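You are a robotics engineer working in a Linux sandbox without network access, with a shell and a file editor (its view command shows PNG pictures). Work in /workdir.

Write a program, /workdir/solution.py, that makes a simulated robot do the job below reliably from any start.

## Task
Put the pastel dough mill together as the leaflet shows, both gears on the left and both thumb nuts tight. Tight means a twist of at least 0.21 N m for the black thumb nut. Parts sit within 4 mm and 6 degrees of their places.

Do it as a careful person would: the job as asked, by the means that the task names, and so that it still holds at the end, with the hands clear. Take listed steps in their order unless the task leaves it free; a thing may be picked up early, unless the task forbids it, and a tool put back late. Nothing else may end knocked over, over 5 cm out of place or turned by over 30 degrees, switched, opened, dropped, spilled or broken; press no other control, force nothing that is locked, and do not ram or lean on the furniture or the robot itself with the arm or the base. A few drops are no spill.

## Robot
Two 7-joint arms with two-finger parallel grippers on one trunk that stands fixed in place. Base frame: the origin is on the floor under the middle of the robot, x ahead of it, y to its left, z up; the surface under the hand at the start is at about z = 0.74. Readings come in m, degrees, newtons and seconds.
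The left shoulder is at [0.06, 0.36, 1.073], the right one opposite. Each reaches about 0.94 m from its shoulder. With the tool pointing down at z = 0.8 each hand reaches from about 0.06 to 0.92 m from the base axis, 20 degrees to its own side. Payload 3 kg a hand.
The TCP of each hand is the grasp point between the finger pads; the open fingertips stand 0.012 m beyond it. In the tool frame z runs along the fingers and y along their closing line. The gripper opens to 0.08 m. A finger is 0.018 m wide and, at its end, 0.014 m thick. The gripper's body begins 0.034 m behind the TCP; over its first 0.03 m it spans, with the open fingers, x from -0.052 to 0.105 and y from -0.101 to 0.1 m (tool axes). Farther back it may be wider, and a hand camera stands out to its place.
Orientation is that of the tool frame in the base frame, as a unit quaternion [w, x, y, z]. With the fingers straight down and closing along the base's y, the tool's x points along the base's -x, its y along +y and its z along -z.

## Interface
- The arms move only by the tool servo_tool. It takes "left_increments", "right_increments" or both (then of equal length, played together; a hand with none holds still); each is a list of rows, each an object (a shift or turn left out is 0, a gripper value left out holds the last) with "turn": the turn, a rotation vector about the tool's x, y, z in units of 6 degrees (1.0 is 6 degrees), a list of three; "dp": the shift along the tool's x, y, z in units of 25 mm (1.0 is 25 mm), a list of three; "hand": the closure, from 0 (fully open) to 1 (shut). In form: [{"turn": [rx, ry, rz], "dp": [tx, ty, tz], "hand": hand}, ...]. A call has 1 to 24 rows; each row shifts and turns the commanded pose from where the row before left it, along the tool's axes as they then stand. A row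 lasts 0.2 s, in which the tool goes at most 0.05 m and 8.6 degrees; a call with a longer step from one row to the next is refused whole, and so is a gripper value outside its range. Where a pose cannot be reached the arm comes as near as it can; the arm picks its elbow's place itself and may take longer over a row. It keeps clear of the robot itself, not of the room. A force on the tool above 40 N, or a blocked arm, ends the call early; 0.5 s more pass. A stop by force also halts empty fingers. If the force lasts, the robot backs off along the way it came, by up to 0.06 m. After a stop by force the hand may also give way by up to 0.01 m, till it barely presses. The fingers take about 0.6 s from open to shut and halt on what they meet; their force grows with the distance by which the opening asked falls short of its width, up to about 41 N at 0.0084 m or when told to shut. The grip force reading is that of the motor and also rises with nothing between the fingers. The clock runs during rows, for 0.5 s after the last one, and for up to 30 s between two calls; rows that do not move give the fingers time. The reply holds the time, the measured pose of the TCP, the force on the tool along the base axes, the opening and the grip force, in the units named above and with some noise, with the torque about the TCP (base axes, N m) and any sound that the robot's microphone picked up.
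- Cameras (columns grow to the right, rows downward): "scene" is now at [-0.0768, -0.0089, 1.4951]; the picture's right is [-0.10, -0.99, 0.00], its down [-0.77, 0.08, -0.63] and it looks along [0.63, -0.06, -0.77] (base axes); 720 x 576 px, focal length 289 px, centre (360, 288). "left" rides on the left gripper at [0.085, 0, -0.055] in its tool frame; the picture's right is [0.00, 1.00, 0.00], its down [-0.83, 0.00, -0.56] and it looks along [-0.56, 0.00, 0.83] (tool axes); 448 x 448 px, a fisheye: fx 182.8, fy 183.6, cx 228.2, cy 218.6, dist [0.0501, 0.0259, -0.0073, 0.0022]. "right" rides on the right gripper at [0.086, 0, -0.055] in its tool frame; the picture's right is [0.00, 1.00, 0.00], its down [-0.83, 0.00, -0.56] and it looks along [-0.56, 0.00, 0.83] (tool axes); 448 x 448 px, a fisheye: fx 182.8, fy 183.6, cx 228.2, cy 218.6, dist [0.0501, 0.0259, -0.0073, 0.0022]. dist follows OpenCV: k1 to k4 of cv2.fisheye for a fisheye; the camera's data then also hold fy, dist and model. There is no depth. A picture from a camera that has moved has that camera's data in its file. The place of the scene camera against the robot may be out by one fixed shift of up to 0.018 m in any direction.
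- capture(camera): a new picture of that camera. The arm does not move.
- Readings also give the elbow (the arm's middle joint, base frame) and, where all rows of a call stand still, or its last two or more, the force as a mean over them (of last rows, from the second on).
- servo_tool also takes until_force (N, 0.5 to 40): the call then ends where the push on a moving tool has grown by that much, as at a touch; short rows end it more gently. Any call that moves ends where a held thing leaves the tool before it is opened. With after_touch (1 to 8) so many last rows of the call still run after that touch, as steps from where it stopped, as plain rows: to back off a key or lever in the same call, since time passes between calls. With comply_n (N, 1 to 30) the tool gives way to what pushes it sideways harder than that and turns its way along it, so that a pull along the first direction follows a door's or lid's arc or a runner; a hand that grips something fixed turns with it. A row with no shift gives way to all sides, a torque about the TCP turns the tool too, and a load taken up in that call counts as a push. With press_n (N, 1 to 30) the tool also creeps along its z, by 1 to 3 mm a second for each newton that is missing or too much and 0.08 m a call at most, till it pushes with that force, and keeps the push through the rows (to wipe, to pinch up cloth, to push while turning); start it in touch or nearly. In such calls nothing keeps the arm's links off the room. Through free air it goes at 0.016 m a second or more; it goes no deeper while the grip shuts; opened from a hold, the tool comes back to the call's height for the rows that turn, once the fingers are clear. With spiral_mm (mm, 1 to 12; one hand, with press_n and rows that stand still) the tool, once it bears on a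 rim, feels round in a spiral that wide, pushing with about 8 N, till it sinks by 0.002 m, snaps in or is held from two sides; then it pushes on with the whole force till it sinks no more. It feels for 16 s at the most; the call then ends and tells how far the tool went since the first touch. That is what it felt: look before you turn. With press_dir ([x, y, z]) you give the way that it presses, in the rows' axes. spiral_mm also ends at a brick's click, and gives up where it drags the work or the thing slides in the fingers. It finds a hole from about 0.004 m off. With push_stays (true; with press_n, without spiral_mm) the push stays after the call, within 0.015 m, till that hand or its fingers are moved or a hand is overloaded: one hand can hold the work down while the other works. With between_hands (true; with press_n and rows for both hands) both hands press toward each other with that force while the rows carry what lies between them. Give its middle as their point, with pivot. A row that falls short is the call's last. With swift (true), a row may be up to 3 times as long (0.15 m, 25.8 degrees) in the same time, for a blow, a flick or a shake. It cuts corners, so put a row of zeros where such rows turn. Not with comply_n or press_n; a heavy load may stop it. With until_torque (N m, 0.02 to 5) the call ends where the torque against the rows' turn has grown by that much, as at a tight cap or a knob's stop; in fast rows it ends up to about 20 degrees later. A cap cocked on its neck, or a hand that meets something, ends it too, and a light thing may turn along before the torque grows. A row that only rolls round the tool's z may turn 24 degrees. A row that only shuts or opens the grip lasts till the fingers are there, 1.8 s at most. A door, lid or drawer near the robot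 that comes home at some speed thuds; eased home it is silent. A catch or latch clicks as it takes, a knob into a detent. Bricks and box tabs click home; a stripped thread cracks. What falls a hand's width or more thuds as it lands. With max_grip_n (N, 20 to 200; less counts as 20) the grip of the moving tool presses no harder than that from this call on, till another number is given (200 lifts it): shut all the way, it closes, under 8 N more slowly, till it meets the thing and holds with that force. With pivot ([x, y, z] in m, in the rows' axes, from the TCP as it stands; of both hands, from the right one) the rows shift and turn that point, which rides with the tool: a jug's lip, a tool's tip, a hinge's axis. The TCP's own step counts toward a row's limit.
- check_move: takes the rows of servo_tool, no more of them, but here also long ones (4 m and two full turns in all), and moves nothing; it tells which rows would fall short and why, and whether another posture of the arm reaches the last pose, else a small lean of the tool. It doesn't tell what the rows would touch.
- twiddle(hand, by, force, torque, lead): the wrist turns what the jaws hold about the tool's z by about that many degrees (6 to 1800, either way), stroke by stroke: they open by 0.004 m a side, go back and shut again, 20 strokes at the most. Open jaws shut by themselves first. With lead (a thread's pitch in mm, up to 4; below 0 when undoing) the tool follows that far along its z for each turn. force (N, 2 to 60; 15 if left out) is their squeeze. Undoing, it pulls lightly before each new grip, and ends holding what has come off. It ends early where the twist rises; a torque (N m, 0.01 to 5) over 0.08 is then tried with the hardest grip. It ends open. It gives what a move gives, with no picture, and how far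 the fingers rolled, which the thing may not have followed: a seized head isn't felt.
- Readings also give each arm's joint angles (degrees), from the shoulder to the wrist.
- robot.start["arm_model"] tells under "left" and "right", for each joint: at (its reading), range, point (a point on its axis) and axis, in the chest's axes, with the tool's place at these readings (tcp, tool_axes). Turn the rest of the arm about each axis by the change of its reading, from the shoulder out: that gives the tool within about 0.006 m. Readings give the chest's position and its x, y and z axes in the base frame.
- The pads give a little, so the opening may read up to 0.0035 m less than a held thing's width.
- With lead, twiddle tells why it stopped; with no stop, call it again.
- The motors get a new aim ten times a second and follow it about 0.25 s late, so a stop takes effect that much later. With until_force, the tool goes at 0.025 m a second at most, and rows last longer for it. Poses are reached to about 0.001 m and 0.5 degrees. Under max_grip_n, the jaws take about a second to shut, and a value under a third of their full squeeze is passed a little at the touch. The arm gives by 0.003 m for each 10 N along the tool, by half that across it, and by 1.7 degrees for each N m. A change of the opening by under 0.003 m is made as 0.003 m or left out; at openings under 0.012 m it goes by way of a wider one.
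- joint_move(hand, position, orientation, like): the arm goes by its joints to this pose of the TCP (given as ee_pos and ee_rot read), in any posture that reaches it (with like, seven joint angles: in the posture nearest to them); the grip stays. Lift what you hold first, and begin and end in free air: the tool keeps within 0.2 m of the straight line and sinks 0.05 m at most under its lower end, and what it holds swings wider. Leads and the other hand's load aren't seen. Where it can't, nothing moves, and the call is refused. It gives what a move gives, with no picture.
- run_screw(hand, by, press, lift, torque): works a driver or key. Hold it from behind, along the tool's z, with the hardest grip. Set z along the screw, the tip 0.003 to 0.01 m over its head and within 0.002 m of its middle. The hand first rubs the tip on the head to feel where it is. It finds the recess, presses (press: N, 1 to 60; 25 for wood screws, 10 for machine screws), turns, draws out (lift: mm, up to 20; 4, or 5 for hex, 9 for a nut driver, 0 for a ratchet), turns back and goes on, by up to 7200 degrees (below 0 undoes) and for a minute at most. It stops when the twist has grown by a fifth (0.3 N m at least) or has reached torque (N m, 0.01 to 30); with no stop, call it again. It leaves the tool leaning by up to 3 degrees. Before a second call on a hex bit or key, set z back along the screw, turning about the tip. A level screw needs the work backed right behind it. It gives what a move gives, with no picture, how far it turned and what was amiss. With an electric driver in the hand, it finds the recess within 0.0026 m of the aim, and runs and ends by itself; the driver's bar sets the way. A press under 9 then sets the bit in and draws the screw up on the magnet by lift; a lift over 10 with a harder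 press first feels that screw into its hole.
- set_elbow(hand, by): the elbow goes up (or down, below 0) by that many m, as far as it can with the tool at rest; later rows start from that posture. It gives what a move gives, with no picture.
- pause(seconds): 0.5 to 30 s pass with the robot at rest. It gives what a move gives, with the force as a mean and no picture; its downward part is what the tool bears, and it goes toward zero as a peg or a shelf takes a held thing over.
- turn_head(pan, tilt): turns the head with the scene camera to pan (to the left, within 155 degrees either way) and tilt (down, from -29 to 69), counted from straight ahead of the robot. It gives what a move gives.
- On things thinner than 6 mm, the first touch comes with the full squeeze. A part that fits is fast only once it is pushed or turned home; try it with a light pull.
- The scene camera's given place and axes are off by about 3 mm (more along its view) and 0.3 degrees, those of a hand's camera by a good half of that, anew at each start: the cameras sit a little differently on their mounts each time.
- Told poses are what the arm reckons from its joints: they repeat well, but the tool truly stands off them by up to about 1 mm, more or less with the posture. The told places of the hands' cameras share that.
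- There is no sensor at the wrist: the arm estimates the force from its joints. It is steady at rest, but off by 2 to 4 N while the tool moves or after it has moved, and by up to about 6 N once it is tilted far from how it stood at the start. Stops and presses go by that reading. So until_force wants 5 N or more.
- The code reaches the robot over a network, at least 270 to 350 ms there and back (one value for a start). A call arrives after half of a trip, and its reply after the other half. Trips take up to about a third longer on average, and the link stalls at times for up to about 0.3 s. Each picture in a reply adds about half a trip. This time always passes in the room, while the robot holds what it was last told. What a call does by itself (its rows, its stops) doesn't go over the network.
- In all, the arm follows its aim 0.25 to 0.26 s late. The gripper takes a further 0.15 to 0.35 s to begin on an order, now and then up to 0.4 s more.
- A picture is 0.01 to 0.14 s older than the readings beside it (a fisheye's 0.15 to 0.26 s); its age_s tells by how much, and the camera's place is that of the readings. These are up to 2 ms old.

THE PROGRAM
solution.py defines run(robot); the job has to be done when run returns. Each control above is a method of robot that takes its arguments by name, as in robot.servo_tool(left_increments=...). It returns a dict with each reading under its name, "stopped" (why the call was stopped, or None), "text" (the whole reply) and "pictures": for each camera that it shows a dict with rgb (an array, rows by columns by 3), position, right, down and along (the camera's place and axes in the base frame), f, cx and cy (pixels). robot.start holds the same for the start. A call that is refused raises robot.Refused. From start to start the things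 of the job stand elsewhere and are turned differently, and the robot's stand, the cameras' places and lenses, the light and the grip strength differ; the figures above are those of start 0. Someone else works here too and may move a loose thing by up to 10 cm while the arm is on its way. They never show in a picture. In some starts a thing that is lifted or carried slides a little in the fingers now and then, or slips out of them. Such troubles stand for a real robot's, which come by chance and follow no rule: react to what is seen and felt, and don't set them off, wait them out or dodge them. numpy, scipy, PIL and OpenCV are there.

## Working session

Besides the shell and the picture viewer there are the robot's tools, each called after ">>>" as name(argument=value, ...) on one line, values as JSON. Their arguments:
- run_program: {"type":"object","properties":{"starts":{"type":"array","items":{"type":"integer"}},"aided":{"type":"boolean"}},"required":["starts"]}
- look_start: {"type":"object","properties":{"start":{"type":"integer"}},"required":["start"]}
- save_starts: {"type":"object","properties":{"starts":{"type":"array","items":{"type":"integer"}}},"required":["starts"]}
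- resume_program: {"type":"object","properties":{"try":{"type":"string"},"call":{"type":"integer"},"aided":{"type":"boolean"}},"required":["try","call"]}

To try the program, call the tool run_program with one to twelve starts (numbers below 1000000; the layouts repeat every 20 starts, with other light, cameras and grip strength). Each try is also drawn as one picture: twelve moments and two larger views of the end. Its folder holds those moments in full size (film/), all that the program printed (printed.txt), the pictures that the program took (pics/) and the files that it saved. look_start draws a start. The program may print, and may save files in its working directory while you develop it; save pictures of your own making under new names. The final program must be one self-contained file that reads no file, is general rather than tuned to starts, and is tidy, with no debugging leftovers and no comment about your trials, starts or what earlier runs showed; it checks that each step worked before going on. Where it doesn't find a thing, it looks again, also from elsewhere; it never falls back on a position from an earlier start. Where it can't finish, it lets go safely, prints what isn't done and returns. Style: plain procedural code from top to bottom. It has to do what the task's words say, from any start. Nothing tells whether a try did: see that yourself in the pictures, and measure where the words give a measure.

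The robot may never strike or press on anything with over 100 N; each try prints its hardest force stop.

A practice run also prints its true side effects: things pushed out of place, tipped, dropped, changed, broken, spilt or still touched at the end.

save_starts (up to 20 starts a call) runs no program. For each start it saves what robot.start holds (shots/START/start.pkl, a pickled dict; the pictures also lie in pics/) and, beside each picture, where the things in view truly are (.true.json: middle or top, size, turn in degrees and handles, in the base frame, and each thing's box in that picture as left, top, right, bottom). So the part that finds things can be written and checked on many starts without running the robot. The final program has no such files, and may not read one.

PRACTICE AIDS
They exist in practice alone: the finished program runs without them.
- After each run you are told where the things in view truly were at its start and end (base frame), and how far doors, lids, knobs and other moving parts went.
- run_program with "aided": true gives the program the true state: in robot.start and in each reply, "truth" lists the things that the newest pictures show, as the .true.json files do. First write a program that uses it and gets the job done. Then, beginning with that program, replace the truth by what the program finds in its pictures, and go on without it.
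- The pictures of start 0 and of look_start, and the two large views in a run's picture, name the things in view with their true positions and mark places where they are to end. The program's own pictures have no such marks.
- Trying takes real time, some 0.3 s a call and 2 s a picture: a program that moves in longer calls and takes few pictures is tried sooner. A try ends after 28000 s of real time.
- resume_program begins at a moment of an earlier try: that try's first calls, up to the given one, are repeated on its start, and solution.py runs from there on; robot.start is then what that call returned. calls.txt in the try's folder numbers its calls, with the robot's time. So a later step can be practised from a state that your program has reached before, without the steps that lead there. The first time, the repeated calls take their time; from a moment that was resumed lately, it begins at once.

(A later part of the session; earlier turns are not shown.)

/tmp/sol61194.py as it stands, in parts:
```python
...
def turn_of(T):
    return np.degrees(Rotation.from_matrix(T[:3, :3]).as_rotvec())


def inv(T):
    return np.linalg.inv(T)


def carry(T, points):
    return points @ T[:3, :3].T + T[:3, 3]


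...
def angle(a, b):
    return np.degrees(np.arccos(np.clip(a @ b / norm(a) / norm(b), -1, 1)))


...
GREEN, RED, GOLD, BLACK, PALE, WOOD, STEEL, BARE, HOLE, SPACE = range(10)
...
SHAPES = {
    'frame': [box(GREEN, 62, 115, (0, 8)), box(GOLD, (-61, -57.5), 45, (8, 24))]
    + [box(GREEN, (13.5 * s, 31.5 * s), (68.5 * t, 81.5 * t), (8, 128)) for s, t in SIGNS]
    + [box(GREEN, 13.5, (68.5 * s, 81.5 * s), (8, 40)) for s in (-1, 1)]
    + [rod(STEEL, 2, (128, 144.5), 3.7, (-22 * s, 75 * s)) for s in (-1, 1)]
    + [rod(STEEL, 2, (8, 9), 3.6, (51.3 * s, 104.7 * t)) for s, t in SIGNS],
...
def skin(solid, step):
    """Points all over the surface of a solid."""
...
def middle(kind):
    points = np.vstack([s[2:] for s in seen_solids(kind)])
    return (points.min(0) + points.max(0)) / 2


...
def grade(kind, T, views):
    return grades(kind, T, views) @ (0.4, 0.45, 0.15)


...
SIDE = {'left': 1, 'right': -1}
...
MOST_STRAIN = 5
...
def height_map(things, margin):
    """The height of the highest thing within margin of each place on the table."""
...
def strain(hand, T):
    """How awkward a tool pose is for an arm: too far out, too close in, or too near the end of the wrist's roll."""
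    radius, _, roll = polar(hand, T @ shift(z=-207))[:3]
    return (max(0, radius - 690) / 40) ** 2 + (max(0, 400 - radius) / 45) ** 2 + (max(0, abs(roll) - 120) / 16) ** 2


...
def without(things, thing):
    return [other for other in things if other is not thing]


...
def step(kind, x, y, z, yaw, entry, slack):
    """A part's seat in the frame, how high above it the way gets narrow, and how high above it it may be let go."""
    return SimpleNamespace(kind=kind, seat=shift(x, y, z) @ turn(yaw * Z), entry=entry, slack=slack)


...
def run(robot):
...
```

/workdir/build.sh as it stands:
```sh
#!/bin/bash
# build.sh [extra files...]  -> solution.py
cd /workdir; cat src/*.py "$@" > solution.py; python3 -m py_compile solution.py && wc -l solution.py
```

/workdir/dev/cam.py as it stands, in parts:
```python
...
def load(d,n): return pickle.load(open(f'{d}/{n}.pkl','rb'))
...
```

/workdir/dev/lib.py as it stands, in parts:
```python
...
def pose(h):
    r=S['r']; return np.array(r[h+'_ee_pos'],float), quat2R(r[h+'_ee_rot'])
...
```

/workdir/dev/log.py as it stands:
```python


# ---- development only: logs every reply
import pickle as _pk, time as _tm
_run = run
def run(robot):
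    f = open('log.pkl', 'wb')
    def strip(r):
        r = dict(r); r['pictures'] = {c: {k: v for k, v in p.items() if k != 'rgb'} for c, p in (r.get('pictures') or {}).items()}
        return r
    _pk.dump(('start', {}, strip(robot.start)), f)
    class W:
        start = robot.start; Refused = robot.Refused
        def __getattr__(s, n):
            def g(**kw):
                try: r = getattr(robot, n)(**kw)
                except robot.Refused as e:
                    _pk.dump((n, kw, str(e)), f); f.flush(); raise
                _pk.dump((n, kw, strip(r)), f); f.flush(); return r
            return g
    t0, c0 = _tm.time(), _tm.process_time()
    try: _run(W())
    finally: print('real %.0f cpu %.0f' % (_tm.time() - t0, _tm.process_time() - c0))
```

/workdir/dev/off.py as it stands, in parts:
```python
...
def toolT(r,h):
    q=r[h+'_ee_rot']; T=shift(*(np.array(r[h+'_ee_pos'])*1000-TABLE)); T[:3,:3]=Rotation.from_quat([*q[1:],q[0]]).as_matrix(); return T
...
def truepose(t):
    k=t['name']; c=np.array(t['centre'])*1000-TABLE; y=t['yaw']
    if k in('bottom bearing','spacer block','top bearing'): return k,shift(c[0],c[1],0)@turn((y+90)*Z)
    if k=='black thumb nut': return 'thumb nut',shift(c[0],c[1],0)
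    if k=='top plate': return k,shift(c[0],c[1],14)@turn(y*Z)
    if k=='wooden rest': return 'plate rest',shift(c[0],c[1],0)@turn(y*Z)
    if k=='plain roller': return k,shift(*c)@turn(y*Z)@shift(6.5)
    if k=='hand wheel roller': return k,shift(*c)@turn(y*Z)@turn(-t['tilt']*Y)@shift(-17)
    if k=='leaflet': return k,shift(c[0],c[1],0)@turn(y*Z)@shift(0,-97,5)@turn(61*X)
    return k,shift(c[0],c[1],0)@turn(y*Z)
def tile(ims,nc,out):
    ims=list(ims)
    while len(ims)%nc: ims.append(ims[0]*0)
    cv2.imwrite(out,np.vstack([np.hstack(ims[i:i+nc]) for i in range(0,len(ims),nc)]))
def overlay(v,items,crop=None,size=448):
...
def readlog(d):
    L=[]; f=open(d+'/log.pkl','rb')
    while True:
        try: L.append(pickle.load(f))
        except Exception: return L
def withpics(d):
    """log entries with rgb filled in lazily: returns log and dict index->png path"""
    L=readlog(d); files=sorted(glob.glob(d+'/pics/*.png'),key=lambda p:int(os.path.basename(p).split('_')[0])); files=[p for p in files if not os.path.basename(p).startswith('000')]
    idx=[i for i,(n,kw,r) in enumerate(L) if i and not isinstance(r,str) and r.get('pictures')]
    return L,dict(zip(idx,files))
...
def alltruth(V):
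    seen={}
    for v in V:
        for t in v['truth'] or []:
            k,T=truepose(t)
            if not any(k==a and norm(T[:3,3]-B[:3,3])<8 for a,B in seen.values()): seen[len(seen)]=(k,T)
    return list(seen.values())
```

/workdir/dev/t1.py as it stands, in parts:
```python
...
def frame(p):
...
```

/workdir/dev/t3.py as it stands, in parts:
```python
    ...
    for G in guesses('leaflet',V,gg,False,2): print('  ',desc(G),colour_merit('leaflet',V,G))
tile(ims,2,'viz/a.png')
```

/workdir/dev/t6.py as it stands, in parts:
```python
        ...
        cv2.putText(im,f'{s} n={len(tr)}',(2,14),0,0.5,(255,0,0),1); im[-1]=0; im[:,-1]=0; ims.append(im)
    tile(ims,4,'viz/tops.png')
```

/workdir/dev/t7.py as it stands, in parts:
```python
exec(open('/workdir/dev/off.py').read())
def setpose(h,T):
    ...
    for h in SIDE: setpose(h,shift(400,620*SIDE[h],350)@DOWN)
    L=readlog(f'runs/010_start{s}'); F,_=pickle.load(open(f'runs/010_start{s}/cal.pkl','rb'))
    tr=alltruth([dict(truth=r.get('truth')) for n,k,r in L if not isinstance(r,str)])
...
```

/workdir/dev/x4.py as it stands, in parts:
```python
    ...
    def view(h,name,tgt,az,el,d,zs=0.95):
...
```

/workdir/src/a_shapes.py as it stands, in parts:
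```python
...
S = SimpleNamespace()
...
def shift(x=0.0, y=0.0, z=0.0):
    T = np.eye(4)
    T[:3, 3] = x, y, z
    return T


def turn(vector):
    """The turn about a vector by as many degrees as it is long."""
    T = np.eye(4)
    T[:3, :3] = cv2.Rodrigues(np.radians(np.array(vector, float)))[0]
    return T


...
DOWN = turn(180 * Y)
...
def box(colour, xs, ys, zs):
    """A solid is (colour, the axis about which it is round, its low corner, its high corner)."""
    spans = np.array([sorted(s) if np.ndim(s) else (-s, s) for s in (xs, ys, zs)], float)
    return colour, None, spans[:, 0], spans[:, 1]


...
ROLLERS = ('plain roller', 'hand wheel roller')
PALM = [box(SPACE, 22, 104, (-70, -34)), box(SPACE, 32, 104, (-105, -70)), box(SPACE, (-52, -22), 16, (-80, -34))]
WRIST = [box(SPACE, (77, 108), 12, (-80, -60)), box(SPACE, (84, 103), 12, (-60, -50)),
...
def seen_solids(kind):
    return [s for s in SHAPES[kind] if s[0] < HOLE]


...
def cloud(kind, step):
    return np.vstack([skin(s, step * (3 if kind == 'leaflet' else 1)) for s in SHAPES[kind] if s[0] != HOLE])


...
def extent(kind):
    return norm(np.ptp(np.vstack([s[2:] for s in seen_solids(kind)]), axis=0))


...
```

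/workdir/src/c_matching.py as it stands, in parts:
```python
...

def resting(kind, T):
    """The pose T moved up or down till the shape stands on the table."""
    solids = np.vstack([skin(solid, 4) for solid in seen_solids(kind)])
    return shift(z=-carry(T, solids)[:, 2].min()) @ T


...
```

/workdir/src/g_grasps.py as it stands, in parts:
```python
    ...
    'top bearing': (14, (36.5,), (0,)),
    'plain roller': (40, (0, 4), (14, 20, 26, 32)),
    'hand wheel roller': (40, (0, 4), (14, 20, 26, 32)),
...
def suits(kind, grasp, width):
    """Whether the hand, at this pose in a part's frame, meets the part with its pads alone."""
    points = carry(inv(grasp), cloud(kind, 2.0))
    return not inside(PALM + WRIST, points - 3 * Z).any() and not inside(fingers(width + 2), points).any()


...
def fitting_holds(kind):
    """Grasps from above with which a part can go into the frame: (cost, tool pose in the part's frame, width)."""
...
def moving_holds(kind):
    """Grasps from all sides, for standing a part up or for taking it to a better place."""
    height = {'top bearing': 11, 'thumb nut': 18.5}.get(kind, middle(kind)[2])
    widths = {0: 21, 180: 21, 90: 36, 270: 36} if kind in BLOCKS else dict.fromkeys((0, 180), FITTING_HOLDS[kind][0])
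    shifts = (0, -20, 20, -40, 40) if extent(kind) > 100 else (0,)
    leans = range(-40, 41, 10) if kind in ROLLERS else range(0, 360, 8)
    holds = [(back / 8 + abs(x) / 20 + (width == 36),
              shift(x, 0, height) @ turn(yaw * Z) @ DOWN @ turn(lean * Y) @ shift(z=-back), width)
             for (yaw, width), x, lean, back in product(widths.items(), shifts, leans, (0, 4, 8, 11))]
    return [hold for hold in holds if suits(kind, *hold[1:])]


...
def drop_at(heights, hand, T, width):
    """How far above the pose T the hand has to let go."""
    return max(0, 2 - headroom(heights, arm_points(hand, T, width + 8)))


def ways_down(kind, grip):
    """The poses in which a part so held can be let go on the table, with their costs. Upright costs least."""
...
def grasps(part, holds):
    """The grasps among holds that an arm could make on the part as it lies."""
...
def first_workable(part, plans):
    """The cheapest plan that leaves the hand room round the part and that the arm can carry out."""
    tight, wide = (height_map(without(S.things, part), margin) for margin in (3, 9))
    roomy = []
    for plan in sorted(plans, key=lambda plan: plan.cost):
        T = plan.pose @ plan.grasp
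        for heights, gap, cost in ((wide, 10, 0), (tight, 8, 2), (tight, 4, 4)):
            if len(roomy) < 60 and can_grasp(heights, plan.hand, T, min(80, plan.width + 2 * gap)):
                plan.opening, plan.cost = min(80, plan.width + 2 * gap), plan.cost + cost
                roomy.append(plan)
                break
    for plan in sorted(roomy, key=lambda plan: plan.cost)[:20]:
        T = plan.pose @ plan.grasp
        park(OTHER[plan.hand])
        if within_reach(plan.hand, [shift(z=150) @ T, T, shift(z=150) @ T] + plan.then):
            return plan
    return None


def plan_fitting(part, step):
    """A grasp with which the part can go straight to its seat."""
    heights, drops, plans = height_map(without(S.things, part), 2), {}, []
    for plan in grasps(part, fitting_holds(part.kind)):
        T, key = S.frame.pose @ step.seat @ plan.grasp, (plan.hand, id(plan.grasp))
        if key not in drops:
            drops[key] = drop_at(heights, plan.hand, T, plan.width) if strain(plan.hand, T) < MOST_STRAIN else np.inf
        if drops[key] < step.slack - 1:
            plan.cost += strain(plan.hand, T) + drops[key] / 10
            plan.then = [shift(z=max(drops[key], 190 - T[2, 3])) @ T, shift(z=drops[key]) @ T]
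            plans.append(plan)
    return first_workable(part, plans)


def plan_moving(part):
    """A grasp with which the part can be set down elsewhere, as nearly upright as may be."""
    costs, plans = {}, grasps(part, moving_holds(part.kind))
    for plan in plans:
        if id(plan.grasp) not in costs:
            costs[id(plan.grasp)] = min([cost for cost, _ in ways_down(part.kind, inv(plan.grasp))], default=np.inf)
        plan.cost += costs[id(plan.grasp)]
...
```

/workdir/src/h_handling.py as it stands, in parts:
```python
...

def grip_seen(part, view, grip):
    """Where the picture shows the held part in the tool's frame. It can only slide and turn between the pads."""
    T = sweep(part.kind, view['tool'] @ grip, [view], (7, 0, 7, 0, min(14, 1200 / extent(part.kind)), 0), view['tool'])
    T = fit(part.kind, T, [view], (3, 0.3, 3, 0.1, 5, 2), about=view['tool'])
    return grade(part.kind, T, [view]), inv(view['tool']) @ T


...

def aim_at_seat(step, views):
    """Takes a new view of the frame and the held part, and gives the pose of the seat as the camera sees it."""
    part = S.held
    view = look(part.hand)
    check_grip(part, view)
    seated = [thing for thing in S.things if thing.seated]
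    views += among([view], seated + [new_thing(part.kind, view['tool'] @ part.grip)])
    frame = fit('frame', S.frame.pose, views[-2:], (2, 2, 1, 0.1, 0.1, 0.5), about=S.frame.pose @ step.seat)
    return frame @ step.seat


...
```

```bash
cd /workdir && cat > dev/t8.py <<'EOF'
exec(open('/workdir/dev/off.py').read())
pal={GREEN:(0,160,0),RED:(0,0,255),GOLD:(0,200,255),BLACK:(0,0,0),PALE:(255,255,255),WOOD:(40,100,160),STEEL:(200,120,120),HOLE:(128,128,128),SPACE:(190,190,190)}
ims=[]
for s in map(int,sys.argv[1:]):
    L=readlog(f'runs/010_start{s}'); F,_=pickle.load(open(f'runs/010_start{s}/cal.pkl','rb'))
    tr=alltruth([dict(truth=r.get('truth')) for n,k,r in L if not isinstance(r,str)])
    print(s,[(k[:6],(inv(F)@T)[:2,3].round(),round(np.degrees(np.arctan2(T[1,0],T[0,0])))) for k,T in tr if k in('top plate','hand wheel roller')])
    im=np.full((500,600,3),150,np.uint8); P=[]
    for k,T in tr+[('frame',F)]:
        if k not in SHAPES: continue
        for so in SHAPES[k]:
            for p in carry(inv(F)@T,skin(so,1.2 if k!='leaflet' else 6)): P.append((p[2] if so[0]!=SPACE else -1,p[0],p[1],so[0]))
    for z,x,y,c in sorted(P):
        r,cc=int(250-x/1.2),int(300-y/1.2)
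        if 0<=r<500 and 0<=cc<600: im[r,cc]=np.array(pal[c])*(0.6 if z>100 else 1)
    cv2.putText(im,f'{s}',(2,14),0,0.5,(255,0,0),1); im[-1]=0; im[:,-1]=0; ims.append(im)
tile(ims,3,'viz/tops.png')
EOF
python3 dev/t8.py 20 21 22 23 30 31
```

```text
20 [('hand w', array([111., -67.]), 97), ('top pl', array([-129.,   -3.]), -91)]
21 [('hand w', array([ 130., -145.]), 59), ('top pl', array([-155.,  -25.]), -84)]
22 [('hand w', array([ 187., -293.]), 173), ('top pl', array([-127., -120.]), -85)]
23 [('hand w', array([  91., -295.]), 58), ('top pl', array([-132.,   39.]), -81)]
30 [('hand w', array([ 158., -111.]), 77), ('top pl', array([-135.,  -34.]), -78)]
31 [('hand w', array([ 187., -103.]), -173), ('top pl', array([-126.,  -70.]), -92)]
```

View /workdir/viz/tops.png

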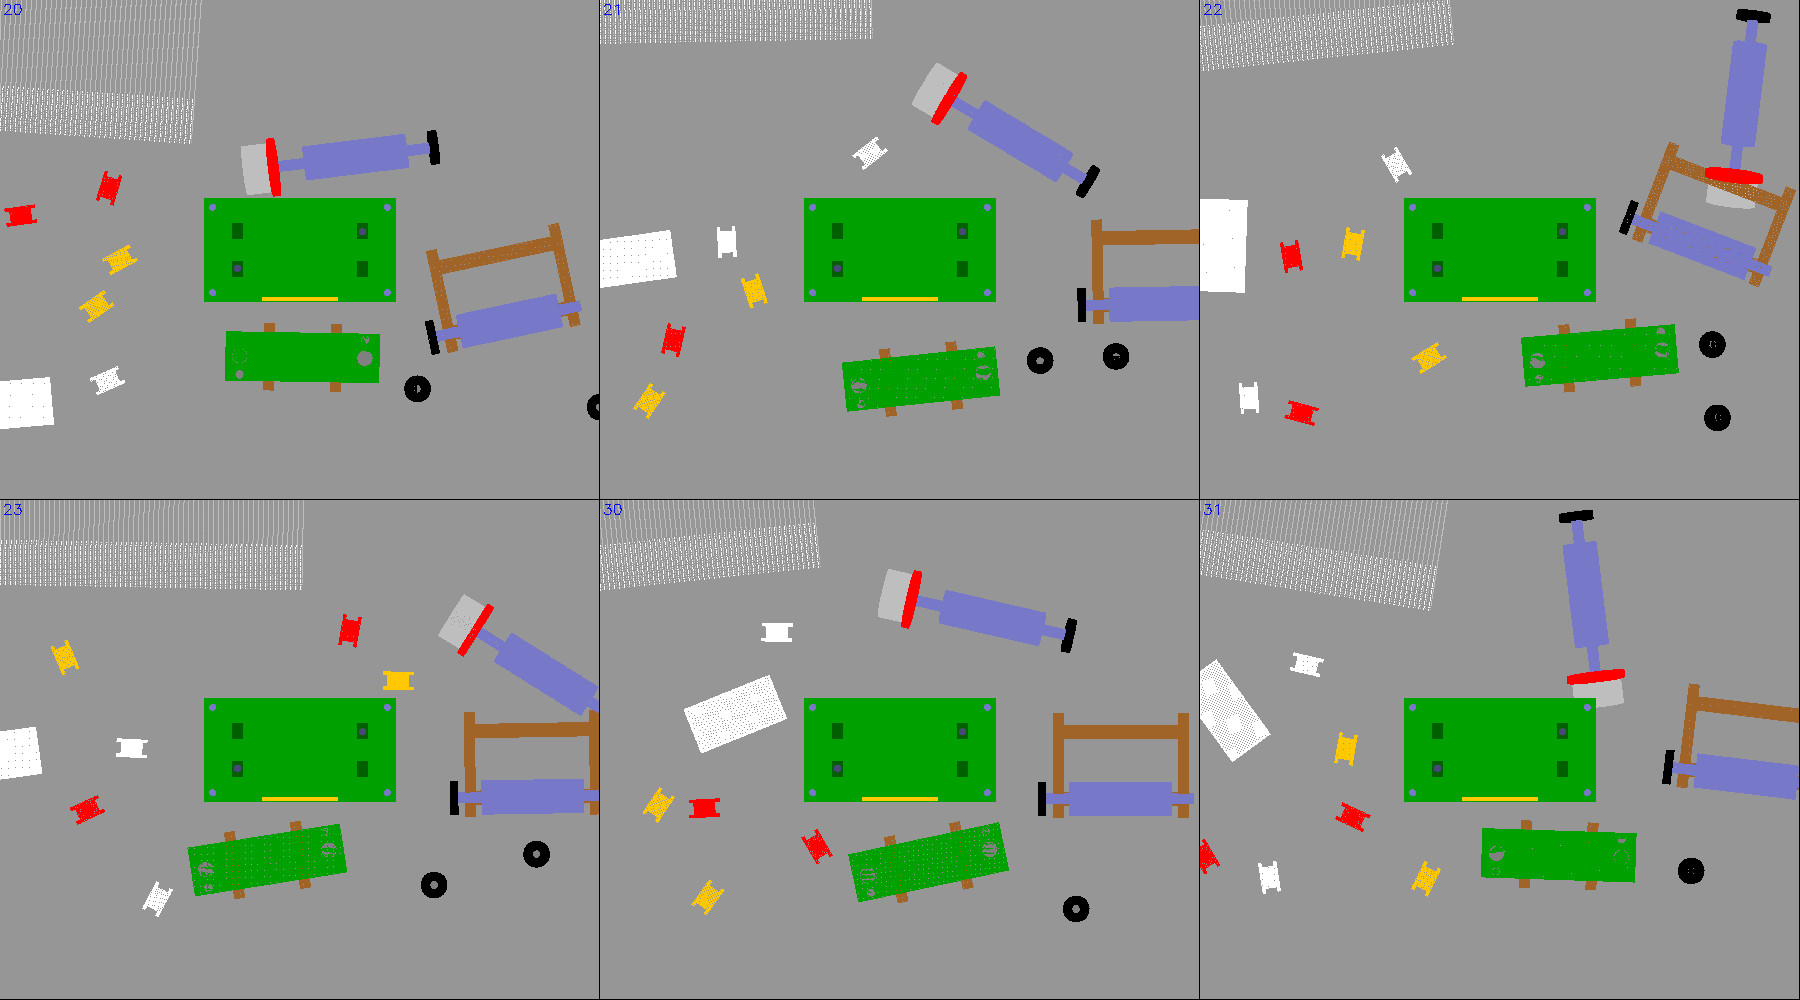

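```bash
cd /workdir && python3 - <<'EOF'
def sub(p,a,b):
    s=open(p).read(); assert a in s,(p,a); open(p,'w').write(s.replace(a,b))
sub('src/a_shapes.py',"box(SPACE, 22, 104, (-70, -34))","box(SPACE, 22, 101.5, (-70, -34))")
sub('src/g_grasps.py',"(40, (0, 4), (14, 20, 26, 32))","(40, (0, 4), range(-26, 51, 8))")
sub('src/g_grasps.py',"""    shifts = (0, -20, 20, -40, 40) if extent(kind) > 100 else (0,)
    leans = range(-40, 41, 10) if kind in ROLLERS else range(0, 360, 8)
    holds = [(back / 8 + abs(x) / 20 + (width == 36),
              shift(x, 0, height) @ turn(yaw * Z) @ DOWN @ turn(lean * Y) @ shift(z=-back), width)
             for (yaw, width), x, lean, back in product(widths.items(), shifts, leans, (0, 4, 8, 11))]
    return [hold for hold in holds if suits(kind, *hold[1:])]
""","""    reach = {'top plate': 80, 'flour pan': 40}.get(kind, 40 * (kind in ROLLERS))
    leans = range(-32, 33, 8) if kind in ROLLERS + ('top plate',) else range(0, 360, 8)
    holds = []
    for (yaw, width), x, lean, back in product(widths.items(), range(-reach, reach + 1, 20), leans, (0, 4, 8, 11)):
        grasp = shift(x, 0, height) @ turn(yaw * Z) @ DOWN @ turn(lean * Y) @ shift(z=-back)
        for cost, _ in ways_down(kind, inv(grasp))[:1] if suits(kind, grasp, width) else ():
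            holds.append((cost + back / 8 + abs(x) / 20 + (width == 36), grasp, width))
    return holds
""")
s=open('src/g_grasps.py').read()
s=s[:s.index('def plan_fitting')]+'''def plan_fitting(part, step):
    """A grasp with which the part can go straight to its seat."""
    tight, wide = (height_map(without(S.things, part), margin) for margin in (2, 6))
    drops, plans = {}, []
    for plan in grasps(part, fitting_holds(part.kind)):
        T, key = S.frame.pose @ step.seat @ plan.grasp, (plan.hand, id(plan.grasp))
        if key not in drops:
            drops[key] = [drop_at(heights, plan.hand, T, plan.width) for heights in (tight, wide)]
        drop, wary_drop = drops[key]
        if drop < step.slack - 1 and strain(plan.hand, T) < MOST_STRAIN:
            plan.cost += strain(plan.hand, T) + 2 * (wary_drop > step.slack)
            plan.then = [shift(z=max(drop, 190 - T[2, 3])) @ T, shift(z=drop) @ T]
            plans.append(plan)
    return first_workable(part, plans)


def plan_moving(part):
    """A grasp with which the part can be set down elsewhere, as nearly upright as may be."""
    return first_workable(part, grasps(part, moving_holds(part.kind)))
'''
open('src/g_grasps.py','w').write(s)
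sub('src/c_matching.py',"""def resting(kind, T):
    \"\"\"The pose T moved up or down till the shape stands on the table.\"\"\"
    solids = np.vstack([skin(solid, 4) for solid in seen_solids(kind)])
    return shift(z=-carry(T, solids)[:, 2].min()) @ T
""","""def resting(kind, T):
    \"\"\"The pose T moved up or down till the shape stands on the table.\"\"\"
    return shift(z=-carry(T, cloud(kind, 4.0))[:, 2].min()) @ T
""")
sub('src/g_grasps.py',"((wide, 10, 0), (tight, 8, 2), (tight, 4, 4))","((wide, 10, 0), (tight, 8, 1.5), (tight, 4, 3))")
EOF
python3 dev/t7.py 20 21 22 23 24 25 26 27 28 29 30 31
```

```text
20 flour:r c1.9 botto:l c0.3 d54 botto:l c0.1 d54 hand :r c10.0 lean24/0 g8 space:r c0.2 d14 space:l c0.2 d14 plain:r c0.3 top b:l c0.3 top b:l c0.2 top p:l c1.6 g8 thumb:l c0.1 thumb:r c3.9 7s
21 flour:l c1.0 botto:l c0.4 botto:MOVE 4.1 hand :MOVE 0.4 space:r c4.1 g8 space:l c3.0 g8 plain:r c0.3 top b:l c0.3 top b:l c1.4 top p:l c0.1 thumb:r c0.3 thumb:r c0.2 8s
22 flour:l c0.9 botto:l c0.1 botto:MOVE 1.6 hand :r c1.0 lean7/0 space:l c0.4 space:r c1.0 plain:r c0.2 top b:l c0.3 top b:r c0.6 top p:MOVE 4.8 thumb:l c0.6 thumb:l c0.3 7s
23 flour:l c0.9 botto:l c0.2 botto:MOVE 1.8 hand :MOVE 0.3 space:l c0.1 space:r c0.5 plain:r c0.2 top b:l c0.3 top b:r c0.4 top p:MOVE 4.6 thumb:l c0.5 thumb:l c0.8 3s
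24 flour:l c0.9 botto:l c2.6 lean8/8 g8 botto:l c1.8 g8 hand :l c1.9 lean9/0 space:l c0.2 space:l c0.2 plain:r c0.5 top b:r c0.2 top b:r c0.2 top p:r c1.6 g8 thumb:r c0.1 thumb:l c0.5 2s
25 flour:l c1.0 botto:l c2.3 lean8/8 botto:l c0.2 hand :r c3.9 space:r c0.1 space:r c3.2 lean16/16 plain:l c0.8 top b:r c0.6 top b:l c0.3 top p:l c0.1 thumb:l c0.2 thumb:l c0.2 2s
26 flour:l c0.9 botto:l c8.3 lean16/16 g8 botto:l c0.4 hand :r c1.7 space:l c0.3 space:l c0.4 plain:r c1.2 top b:l c0.3 top b:l c0.4 top p:l c1.6 g8 thumb:l c0.2 thumb:r c0.3 2s
27 flour:l c2.4 g8 botto:l c0.1 botto:MOVE 4.4 hand :r c1.7 space:l c5.1 lean24/24 g8 space:l c0.2 plain:r c0.4 top b:r c0.2 top b:r c0.1 top p:r c2.6 g8 thumb:r c0.1 thumb:r c0.2 2s
28 flour:l c1.0 botto:l c0.3 botto:MOVE 3.2 hand :r c1.1 space:l c0.3 space:l c0.5 plain:r c0.4 top b:l c0.3 top b:l c0.7 top p:l c0.1 thumb:l c0.1 thumb:r c0.3 2s
29 flour:r c1.3 botto:l c0.3 botto:l c1.7 g8 hand :r c4.2 lean16/8 space:l c1.4 lean8/8 space:l c0.5 plain:r c0.3 top b:l c0.2 top b:l c0.3 top p:l c1.6 g8 thumb:l c0.1 thumb:l c0.2 2s
30 flour:l c1.0 botto:r c2.1 g8 botto:r c0.2 hand :MOVE 0.1 space:r c4.3 lean24/24 space:MOVE 1.1 plain:r c1.5 lean8/0 top b:r c0.1 top b:r c0.1 top p:r c1.6 lean8/8 thumb:l c0.6 thumb:r c3.8 5s
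31 flour:l c1.0 botto:l c0.1 botto:MOVE 1.6 hand :r c4.3 lean4/8 space:l c0.3 space:l c0.2 plain:r c0.3 top b:l c1.3 lean8/8 top b:l c0.3 top p:MOVE 5.6 thumb:r c0.3 thumb:r c0.3 3s
```

```bash
cd /workdir && ./build.sh dev/log.py
```

```text
1358 solution.py
```

>>> run_program(starts=[24,22], aided=true)

```text
start 24: the program ran to its end; ended at 1155 s after 441 calls; force stops 0; side effects: none; picture: runs/011_start24/film.png
truly, at the start (base frame, m): flour pan middle [0.511, 0.312, 0.751], turned -130.0 degrees; bottom bearing middle [0.629, 0.053, 0.751], turned -97.0 degrees; bottom bearing middle [0.408, 0.21, 0.751], turned -28.0 degrees; hand wheel roller middle [0.677, -0.085, 0.769], turned 25.0 degrees; spacer block middle [0.285, -0.051, 0.761], turned 20.0 degrees; spacer block middle [0.627, 0.407, 0.761], turned -89.0 degrees; plain roller middle [0.431, -0.277, 0.78], turned -88.0 degrees; top bearing middle [0.344, 0.215, 0.761], turned 79.0 degrees; top bearing middle [0.337, 0.281, 0.761], turned 119.0 degrees; top plate middle [0.374, 0.045, 0.758], turned -108.0 degrees; black thumb nut middle [0.398, -0.144, 0.752], turned -172.0 degrees; black thumb nut middle [0.308, -0.134, 0.752], turned -136.0 degrees; leaflet middle [0.815, 0.24, 0.873], turned -97.0 degrees; roller rest middle [0.471, -0.282, 0.761], turned -88.0 degrees
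truly, at the end (base frame, m): flour pan middle [0.507, 0.0, 0.759], turned 90.0 degrees; hand wheel roller middle [0.509, -0.016, 0.802], turned -90.0 degrees; spacer block middle [0.508, 0.075, 0.823], turned 90.0 degrees; spacer block middle [0.508, -0.075, 0.823], turned -90.0 degrees; plain roller middle [0.508, 0.007, 0.844], turned -90.0 degrees; top bearing middle [0.508, 0.075, 0.865], turned -89.0 degrees; top bearing middle [0.508, -0.075, 0.865], turned 90.0 degrees; top plate middle [0.508, -0.001, 0.872], turned -90.0 degrees; black thumb nut middle [0.486, 0.075, 0.888], turned -11.0 degrees; black thumb nut middle [0.53, -0.075, 0.888], turned 85.0 degrees
SEAT [0.82 0.57 0.6 ] 0.68 [ 0.4 -0.5 -0.6] [-1.4  0.   0. ]
In place: flour pan
SEAT [0.   0.56 0.76] 0.37 [ 0.2 -0.1  1.1] [-0.1 -0.2  0.4]
In place: bottom bearing
SEAT [0.   0.66 0.71] 0.4 [ 0.6  0.5 -0.1] [-0.  -0.3  0.2]
In place: bottom bearing
SEAT [0.77 0.61 0.33] 0.63 [-0.1  1.3  0.2] [-0.   0.6  0.3]
In place: hand wheel roller
SEAT [0.9  0.74 0.67] 0.79 [ 0.9 -0.1  0.8] [ 0.1 -0.4  0.4]
In place: spacer block
SEAT [0.73 0.7  0.74] 0.72 [0.7 0.2 1.1] [-0.   0.1  1.3]
In place: spacer block
SEAT [0.74 0.7  0.25] 0.64 [-0.4 -0.2  0.2] [-0.  -0.1 -0.3]
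In place: plain roller
SEAT [0.89 0.66 0.65] 0.75 [-0.2 -0.3  0.6] [-0.2 -0.6  0.6]
In place: top bearing
SEAT [0.88 0.65 0.76] 0.76 [-0.3  0.7  0.4] [ 0.3 -0.4  0.6]
In place: top bearing
SEAT [0.96 0.78 0.81] 0.86 [0.3 0.2 1. ] [ 0.1 -0.1 -0.4]
In place: top plate
Setback: the thumb nut has slid too far in the fingers
TW None {'stopped': None, 'clock': 712.3, 'fingers rolled': 990.0, 'strokes': 7} [486.   73.6 164. ]
TW None {'stopped': None, 'clock': 778.6, 'fingers rolled': 900.0, 'strokes': 6} [486.   74.5 162.5]
TW the twist at the wrist rose to the torque asked for {'stopped': 'the twist at the wrist rose to the torque asked for', 'clock': 826.2, 'fingers rolled': 304.0, 'strokes': 5} [486.   74.2 161.7]
SEAT [0.84 0.71 0.87] 0.79 [-0.1 -0.1  1.1] [ 0.  -0.6  0. ]
In place: thumb nut
TW None {'stopped': None, 'clock': 967.1, 'fingers rolled': 980.0, 'strokes': 6} [530.1 -74.8 171.2]
TW None {'stopped': None, 'clock': 1031.4, 'fingers rolled': 900.0, 'strokes': 6} [530.2 -74.9 168.7]
TW None {'stopped': None, 'clock': 1097.6, 'fingers rolled': 479.0, 'strokes': 7} [530.1 -74.6 169.1]
TW the twist at the wrist rose to the torque asked for {'stopped': 'the twist at the wrist rose to the torque asked for', 'clock': 1142.0, 'fingers rolled': 394.0, 'strokes': 5} [530.2 -74.9 169.1]
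SEAT [0.82 0.7  0.84] 0.77 [0.5 0.1 1. ] [-0.5  0.2  0. ]
In place: thumb nut
The mill is together.
real 1107 cpu 41

start 22: the program ran to its end; ended at 1389 s after 567 calls; force stops 0; side effects: none; picture: runs/011_start22/film.png
truly, at the start (base frame, m): flour pan middle [0.514, 0.334, 0.751], turned 178.0 degrees; bottom bearing middle [0.379, 0.086, 0.751], turned -148.0 degrees; bottom bearing middle [0.516, 0.177, 0.751], turned 80.0 degrees; hand wheel roller middle [0.679, -0.29, 0.773], turned 173.0 degrees; spacer block middle [0.611, 0.125, 0.761], turned 120.0 degrees; spacer block middle [0.331, 0.302, 0.761], turned -86.0 degrees; plain roller middle [0.516, -0.236, 0.78], turned -111.0 degrees; top bearing middle [0.501, 0.251, 0.761], turned 100.0 degrees; top bearing middle [0.313, 0.239, 0.761], turned -15.0 degrees; top plate middle [0.382, -0.119, 0.758], turned -85.0 degrees; black thumb nut middle [0.395, -0.254, 0.752], turned 141.0 degrees; black thumb nut middle [0.307, -0.26, 0.752], turned 155.0 degrees; roller rest middle [0.551, -0.256, 0.761], turned -111.0 degrees
truly, at the end (base frame, m): flour pan middle [0.509, -0.001, 0.759], turned 90.0 degrees; hand wheel roller middle [0.508, -0.017, 0.802], turned -90.0 degrees; spacer block middle [0.508, 0.075, 0.823], turned 90.0 degrees; spacer block middle [0.508, -0.075, 0.823], turned -90.0 degrees; plain roller middle [0.508, 0.006, 0.844], turned -90.0 degrees; top bearing middle [0.508, 0.074, 0.865], turned 90.0 degrees; top bearing middle [0.508, -0.075, 0.865], turned 90.0 degrees; top plate middle [0.508, 0.0, 0.872], turned -90.0 degrees; black thumb nut middle [0.486, 0.075, 0.888], turned -39.0 degrees; black thumb nut middle [0.53, -0.075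, 0.888], turned -27.0 degrees
SEAT [0.8  0.53 0.58] 0.65 [ 0.8  0.5 -0.5] [ 0.5 -0.4  0.1]
In place: flour pan
SEAT [0.  0.7 0.7] 0.42 [-0.6 -0.   1.2] [-0.4 -0.1 -0.2]
In place: bottom bearing
SEAT [0.   0.67 0.77] 0.41 [-0.5 -0.2  0.4] [ 0.2 -0.1  0.8]
In place: bottom bearing
SEAT [0.77 0.64 0.35] 0.65 [-0.4  0.6  0.3] [-0.  -0.2 -0.4]
In place: hand wheel roller
SEAT [0.66 0.7  0.61] 0.67 [-0.8 -0.8  1.1] [-0.4 -0.  -0.6]
In place: spacer block
SEAT [0.73 0.77 0.72] 0.75 [0.1 0.6 0.1] [-0.1 -0.   0.3]
In place: spacer block
SEAT [0.55 0.76 0.25] 0.6 [-0.2  0.6 -0.1] [-0.  -0.2 -0.1]
In place: plain roller
Setback: the top bearing does not go into its seat
SEAT [0.87 0.6  0.64] 0.71 [-0.4 -0.4  0.6] [ 0.3 -0.4 -0.2]
In place: top bearing
SEAT [0.9  0.68 0.69] 0.77 [-0.1  0.5  0.1] [ 0.4  0.5 -0. ]
In place: top bearing
SEAT [0.97 0.85 0.83] 0.89 [-0.5  0.7  0.8] [ 0.1 -0.1 -0.1]
In place: top plate
TW None {'stopped': None, 'clock': 989.9, 'fingers rolled': 980.0, 'strokes': 6} [486.1  75.2 165.8]
TW None {'stopped': None, 'clock': 1055.8, 'fingers rolled': 900.0, 'strokes': 6} [486.4  75.  164.2]
TW None {'stopped': None, 'clock': 1117.9, 'fingers rolled': 720.0, 'strokes': 6} [486.4  76.5 166.3]
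TW the twist at the wrist rose to the torque asked for {'stopped': 'the twist at the wrist rose to the torque asked for', 'clock': 1168.9, 'fingers rolled': 223.0, 'strokes': 5} [486.1  76.3 168.6]
SEAT [0.8  0.63 0.78] 0.72 [-0.3 -0.6  1.5] [-0.5  0.2 -0. ]
In place: thumb nut
TW None {'stopped': None, 'clock': 1284.7, 'fingers rolled': 1160.0, 'strokes': 7} [529.9 -74.8 166.6]
TW None {'stopped': None, 'clock': 1349.9, 'fingers rolled': 900.0, 'strokes': 6} [530.2 -75.  165.3]
TW the twist at the wrist rose to the torque asked for {'stopped': 'the twist at the wrist rose to the torque asked for', 'clock': 1376.3, 'fingers rolled': 87.0, 'strokes': 3} [530.  -75.1 165.1]
SEAT [0.9  0.69 0.81] 0.79 [-0.5 -0.6  1.5] [-0.4  0.2 -0. ]
In place: thumb nut
The mill is together.
real 1347 cpu 54
```

View /workdir/runs/011_start22/film.png

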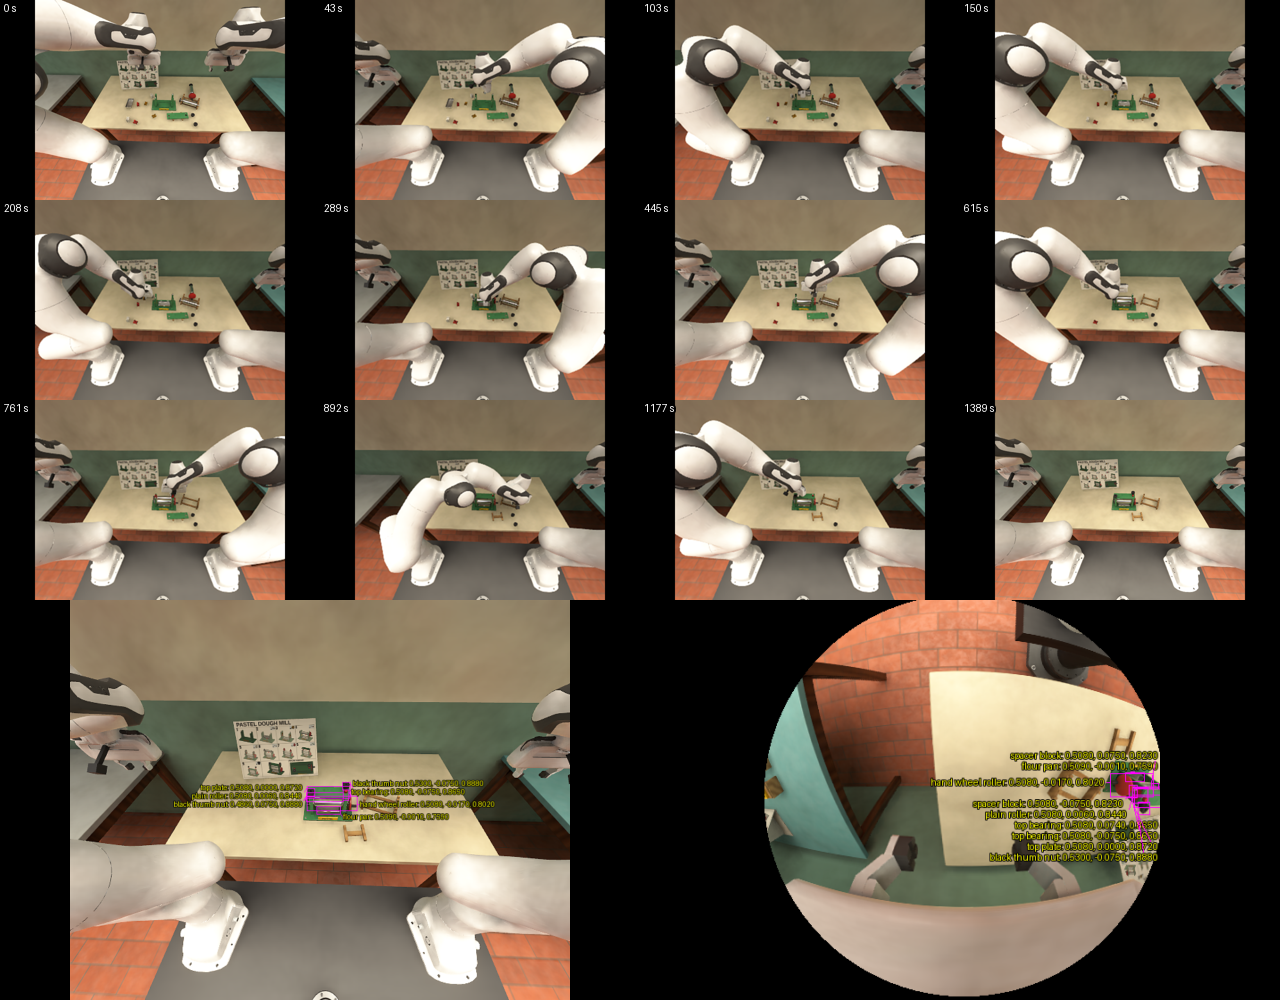

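```bash
cd /workdir && ls runs/011_start22 && du -sh runs/011_start22 && cat > dev/replay.py <<'EOF'
"""replay(dir, hooks): runs the code that made a log against its logged replies"""
exec(open('/workdir/dev/off.py').read())
class Done(BaseException): pass
class Fake:
    class Refused(Exception): pass
    def __init__(s,d,stop=None):
        s.L,s.P=withpics(d); s.start=s.L[0][2]; s.i=0; s.stop=stop
    def __getattr__(s,n):
        def g(**kw):
            s.i+=1
            if s.i>=len(s.L) or (s.stop and s.i>=s.stop): raise Done('end')
            m,k,r=s.L[s.i]
            if m!=n: raise Done('diverged at %d: %s vs logged %s'%(s.i,n,m))
            if isinstance(r,str): raise s.Refused(r)
            if s.i in s.P:
                h=k['camera']; r=dict(r,pictures={h:dict(r['pictures'][h],rgb=cv2.imread(s.P[s.i])[...,::-1])})
            return r
        return g
def wrap(name,after=None,before=None):
    f=globals()[name]
    def g(*a,**k):
        if before: before(*a,**k)
        r=f(*a,**k)
        if after: after(r,*a,**k)
        return r
    globals()[name]=g
def replay(d,stop=None):
    global R
    R=Fake(d,stop)
    try: run(R)
    except Done as e: print(e)
EOF
cat > dev/calls.py <<'EOF'
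exec(open('/workdir/dev/off.py').read())
L=readlog(sys.argv[1]); a,b=int(sys.argv[2]),int(sys.argv[3]); rd={}
for i,(n,kw,r) in enumerate(L):
    if isinstance(r,str):
        print(i,n,'REFUSED',r[:150]); continue
    rd.update(r)
    if a<=i<b:
        h=kw.get('camera') or kw.get('hand') or next((k.split('_')[0] for k in kw if k.endswith('increments')),'left')
        T=toolT(rd,h); rows=kw.get(h+'_increments',[])
        print(i,n[:5],h[0],len(rows),'g' if 'until_force' in kw else '',rd.get('clock'),T[:3,3].round(1),'yaw%.1f'%np.degrees(np.arctan2(-T[1,0],-T[0,0])),'ln%.1f'%angle(-Z,T[:3,2]),'w%.1f'%(rd[h+'_width']*1000),rd[h+'_wrist_force'],(r.get('stopped') or '')[20:75],r['text'][:70] if n=='check_move' else '')
EOF
cat > dev/r1.py <<'EOF'
exec(open('/workdir/dev/replay.py').read())
def six(T): return np.r_[T[:3,3],turn_of(T)].round(1)
def a(r,part,view,grip):
    c=shift(*carry(grip,middle(part.kind)))
    print('  ',R.i,part.kind[:8],'seen %.2f was %.2f'%(r[0],grade(part.kind,view['tool']@grip,[view])),six(inv(c)@r[1]@inv(grip)@c))
wrap('grip_seen',a)
wrap('aim_at_seat',lambda r,st,v: print('      seat',six(inv(S.frame.pose@st.seat)@r)))
replay(sys.argv[1])
EOF
python3 dev/r1.py runs/011_start24 | grep -v "SEAT\|TW" | head -90
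```

```text
calls.txt
film
film.png
log.pkl
pics
printed.txt
solution.py
43M	runs/011_start22
   39 flour pa seen 0.54 was 0.51 [-2.3  0.  -0.2 -0.  -1.1 -0.1]
   42 flour pa seen 0.49 was 0.49 [-1.  -0.2  0.5 -0.  -1.3  0.2]
      seat [-0.5  0.7  0.2 -0.1  0.1  0.2]
   46 flour pa seen 0.46 was 0.49 [ 4.9 -0.2 -0.9  0.   2.2 -0. ]
      seat [-0.1  0.6 -0.3  0.  -0.   0.1]
In place: flour pan
   66 bottom b seen 0.67 was 0.59 [-0.3  0.  -0.6  0.  -0.7 -0. ]
   69 bottom b seen 0.77 was 0.64 [-0.5  0.4  0.1  0.   0.1  0.3]
      seat [ 0.6 -0.  -0.4 -0.   0.1 -0. ]
   72 bottom b seen 0.78 was 0.70 [ 0.9  0.2  0.3 -0.   0.  -0.5]
      seat [ 0.5  0.  -0.2 -0.   0.2  0. ]
In place: bottom bearing
   94 bottom b seen 0.76 was 0.69 [ 0.2 -0.  -0.6  0.   0.2 -0. ]
   96 bottom b seen 0.71 was 0.57 [-0.5 -0.3 -0.1  0.  -0.3 -0.8]
      seat [ 0.8  0.3  0.2  0.1 -0.1  0. ]
   99 bottom b seen 0.70 was 0.65 [-0.   0.2  0.1  0.   0.2  0.5]
      seat [ 0.8  0.3  0.3  0.1 -0.1  0. ]
In place: bottom bearing
   121 hand whe seen 0.64 was 0.51 [-0.1  0.3 -0.8  0.  -0.   0.1]
   124 hand whe seen 0.64 was 0.38 [-0.1 -0.9  0.7 -0.   0.5  0.2]
      seat [-0.1  0.5  0.2 -0.   0.1 -0. ]
   127 hand whe seen 0.65 was 0.48 [ 0.  -0.3 -0.7 -0.  -0.6 -0.1]
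      seat [-0.   0.5 -0.2 -0.   0.1  0.1]
In place: hand wheel roller
   149 spacer b seen 0.75 was 0.71 [ 0.8  0.  -0.7 -0.   1.7 -0.2]
   151 spacer b seen 0.67 was 0.64 [-0.3  0.1  0.  -0.   0.2  0.2]
      seat [ 0.2  0.1 -0.2 -0.   0.1 -0. ]
   154 spacer b seen 0.68 was 0.55 [-0.6  0.3 -0.  -0.   0.1  0.2]
      seat [ 0.4  0.2 -0.1 -0.1  0.1 -0. ]
In place: spacer block
   176 spacer b seen 0.66 was 0.66 [ 1.8  0.1 -0.7  0.   2.7  0. ]
   179 spacer b seen 0.74 was 0.67 [-1.5  0.2  0.9  0.1 -1.7 -0. ]
      seat [-0.1  0.5  0.1  0.   0.1 -0.1]
   182 spacer b seen 0.74 was 0.69 [ 0.7 -0.1 -0.8  0.1  0.4 -0.1]
      seat [ 0.   0.6  0.4  0.   0.1 -0. ]
In place: spacer block
   205 plain ro seen 0.47 was 0.43 [-0.2  0.1 -0.6 -0.  -1.4 -0.1]
   207 plain ro seen 0.36 was 0.35 [ 0.1  0.1 -0.   0.  -0.   0.1]
      seat [-0.2  0.  -0.7 -0.   0.1 -0.1]
   210 plain ro seen 0.37 was 0.33 [-0.   0.3  0.1  0.  -0.  -0.3]
      seat [-0.2 -0.2 -0.3 -0.   0.1  0. ]
In place: plain roller
   232 top bear seen 0.74 was 0.71 [-0.9 -0.2  0.8 -0.   3.   0.6]
   235 top bear seen 0.46 was 0.36 [ -6.7   0.1   5.4   0.2 -11.3   1.8]
      seat [ 0.1 -0.1  0.1 -0.  -0.   0. ]
   238 top bear seen 0.51 was 0.43 [-1.5  0.2  5.1  0.  15.2 -0.5]
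      seat [ 0.1 -0.1 -0.3 -0.1 -0.   0. ]
   242 top bear seen 0.53 was 0.40 [ 2.4 -0.2 -0.9  0.   6.5 -0.3]
      seat [ 0.2 -0.3 -0.5 -0.  -0.1 -0. ]
   245 top bear seen 0.54 was 0.52 [-0.7 -0.   0.8 -0.   1.5  0. ]
      seat [ 0.2 -0.4 -0.4 -0.  -0.1 -0.1]
   249 top bear seen 0.63 was 0.42 [ 5.2  0.2 -4.8 -0.   5.5  0.5]
      seat [ 0.2 -0.4 -0.4 -0.1 -0.2 -0.2]
   252 top bear seen 0.78 was 0.46 [ 6.6  0.5 -6.9  0.  -0.2  1.2]
      seat [ 0.1 -0.4 -0.4 -0.1 -0.2 -0.2]
   255 top bear seen 0.78 was 0.69 [ 1.2  0.  -1.1  0.   4.2 -1.1]
      seat [ 0.2 -0.5 -0.4 -0.1 -0.2 -0.2]
   258 top bear seen 0.79 was 0.76 [ 0.6  0.1 -0.3  0.   1.  -0.8]
      seat [ 0.3 -0.5 -0.5 -0.1 -0.2 -0.2]
   261 top bear seen 0.79 was 0.68 [ 1.3 -0.  -0.1  0.   4.1 -0.9]
      seat [ 0.4 -0.5 -0.5 -0.1 -0.1 -0.2]
   264 top bear seen 0.77 was 0.75 [-0.1  0.   0.3 -0.   0.9 -0.4]
      seat [ 0.4 -0.6 -0.3 -0.1 -0.1 -0.2]
   269 top bear seen 0.73 was 0.71 [ 1.5  0.   0.4  0.   3.6 -0.6]
      seat [ 0.1 -0.5 -0.4 -0.1 -0.1 -0.2]
In place: top bearing
   291 top bear seen 0.77 was 0.74 [ 0.4  0.2 -0.3  0.  -2.1 -0.4]
   293 top bear seen 0.76 was 0.57 [-0.8 -0.1  1.2  0.   3.  -1.7]
      seat [-0.2 -0.1  0.1  0.  -0.   0.1]
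   296 top bear seen 0.63 was 0.73 [ 0.5  0.1 -3.6 -0.1 10.9  0.6]
      seat [-0.2 -0.   0.   0.  -0.1  0.1]
In place: top bearing
   318 top plat seen 0.83 was 0.66 [ 0.3  0.2 -0.5 -0.  -0.   0.1]
   320 top plat seen 0.82 was 0.62 [-0.4 -0.2 -0.5  0.  -0.1  0. ]
      seat [ 0. -0.  0. -0. -0. -0.]
   323 top plat seen 0.82 was 0.70 [ 0.1 -0.3  0.2 -0.   0.1  0. ]
      seat [ 0. -0.  0. -0. -0. -0.]
In place: top plate
   345 thumb nu seen 0.69 was 0.64 [-1.2  0.1  0.9  0.  -1.2 -0.1]
   348 thumb nu seen 0.38 was 0.30 [ -3.6  -0.2   2.3   0.1 -15.8   0.7]
      seat [-0.7 -0.2 -0.1 -0.   0.1  0.1]
Setback: the thumb nut has slid too far in the fingers
   368 thumb nu seen 0.66 was 0.64 [-1.3  0.1  0.7 -0.  -1.1 -0.2]
   370 thumb nu seen 0.77 was 0.66 [ 0.4  0.2 -0.7 -0.  -0.  -0.3]
      seat [ 0.4 -0.3 -0.2 -0.  -0.  -0.1]
   373 thumb nu seen 0.74 was 0.64 [ 0.6  0.1  0.1 -0.   0.2 -0.2]
      seat [ 0.4 -0.3 -0.4 -0.1 -0.  -0.1]
In place: thumb nut
   398 thumb nu seen 0.67 was 0.46 [-1.3 -0.   1.8 -0.  -0.5  0. ]
   400 thumb nu seen 0.57 was 0.47 [ 0.1 -0.4 -0.6  0.  -0.   0.4]
```

```bash
cd /workdir && cat > dev/r2.py <<'EOF'
exec(open('/workdir/dev/replay.py').read())
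ims=[]; want=[int(a) for a in sys.argv[2:]]; rel=[]
def a(r,part,view,grip):
    if R.i in want:
        im=overlay(view,[(part.kind,view['tool']@r[1])],crop=(carry(view['tool'],np.array([0,0,8.])),45),size=400); cv2.putText(im,str(R.i),(2,14),0,0.5,(0,255,255),1); ims.append(im)
wrap('grip_seen',a)
def b(r,hand):
    T=inv(r['tool'])@r['told']; rel.append((hand,np.r_[T[:3,3],turn_of(T)]))
wrap('look',b)
import io,contextlib
with contextlib.redirect_stdout(io.StringIO()): replay(sys.argv[1],max(want)+1)
tile(ims,4,'viz/a.png')
for h in SIDE:
    A=np.array([r for k,r in rel if k==h]); print(h,len(A),A.mean(0),A.std(0),np.ptp(A,axis=0))
print([k for k in R.L[want[0]][2] if k!='truth'])
EOF
python3 dev/r2.py runs/011_start24 232 235 238 252 345 348 39 46
```

```text
left 48 [ 85.2    0.04 -54.65 -26.8  -26.78  87.11] [0.34 0.45 0.2  0.08 0.07 0.09] [1.57 1.9  0.98 0.4  0.25 0.45]
right 47 [ 85.25   0.74 -54.29 -26.82 -26.81  87.1 ] [1.06 0.71 0.28 0.07 0.08 0.09] [3.48 2.88 1.41 0.32 0.35 0.37]
['stopped', 'text', 'taken', 'pictures']
```

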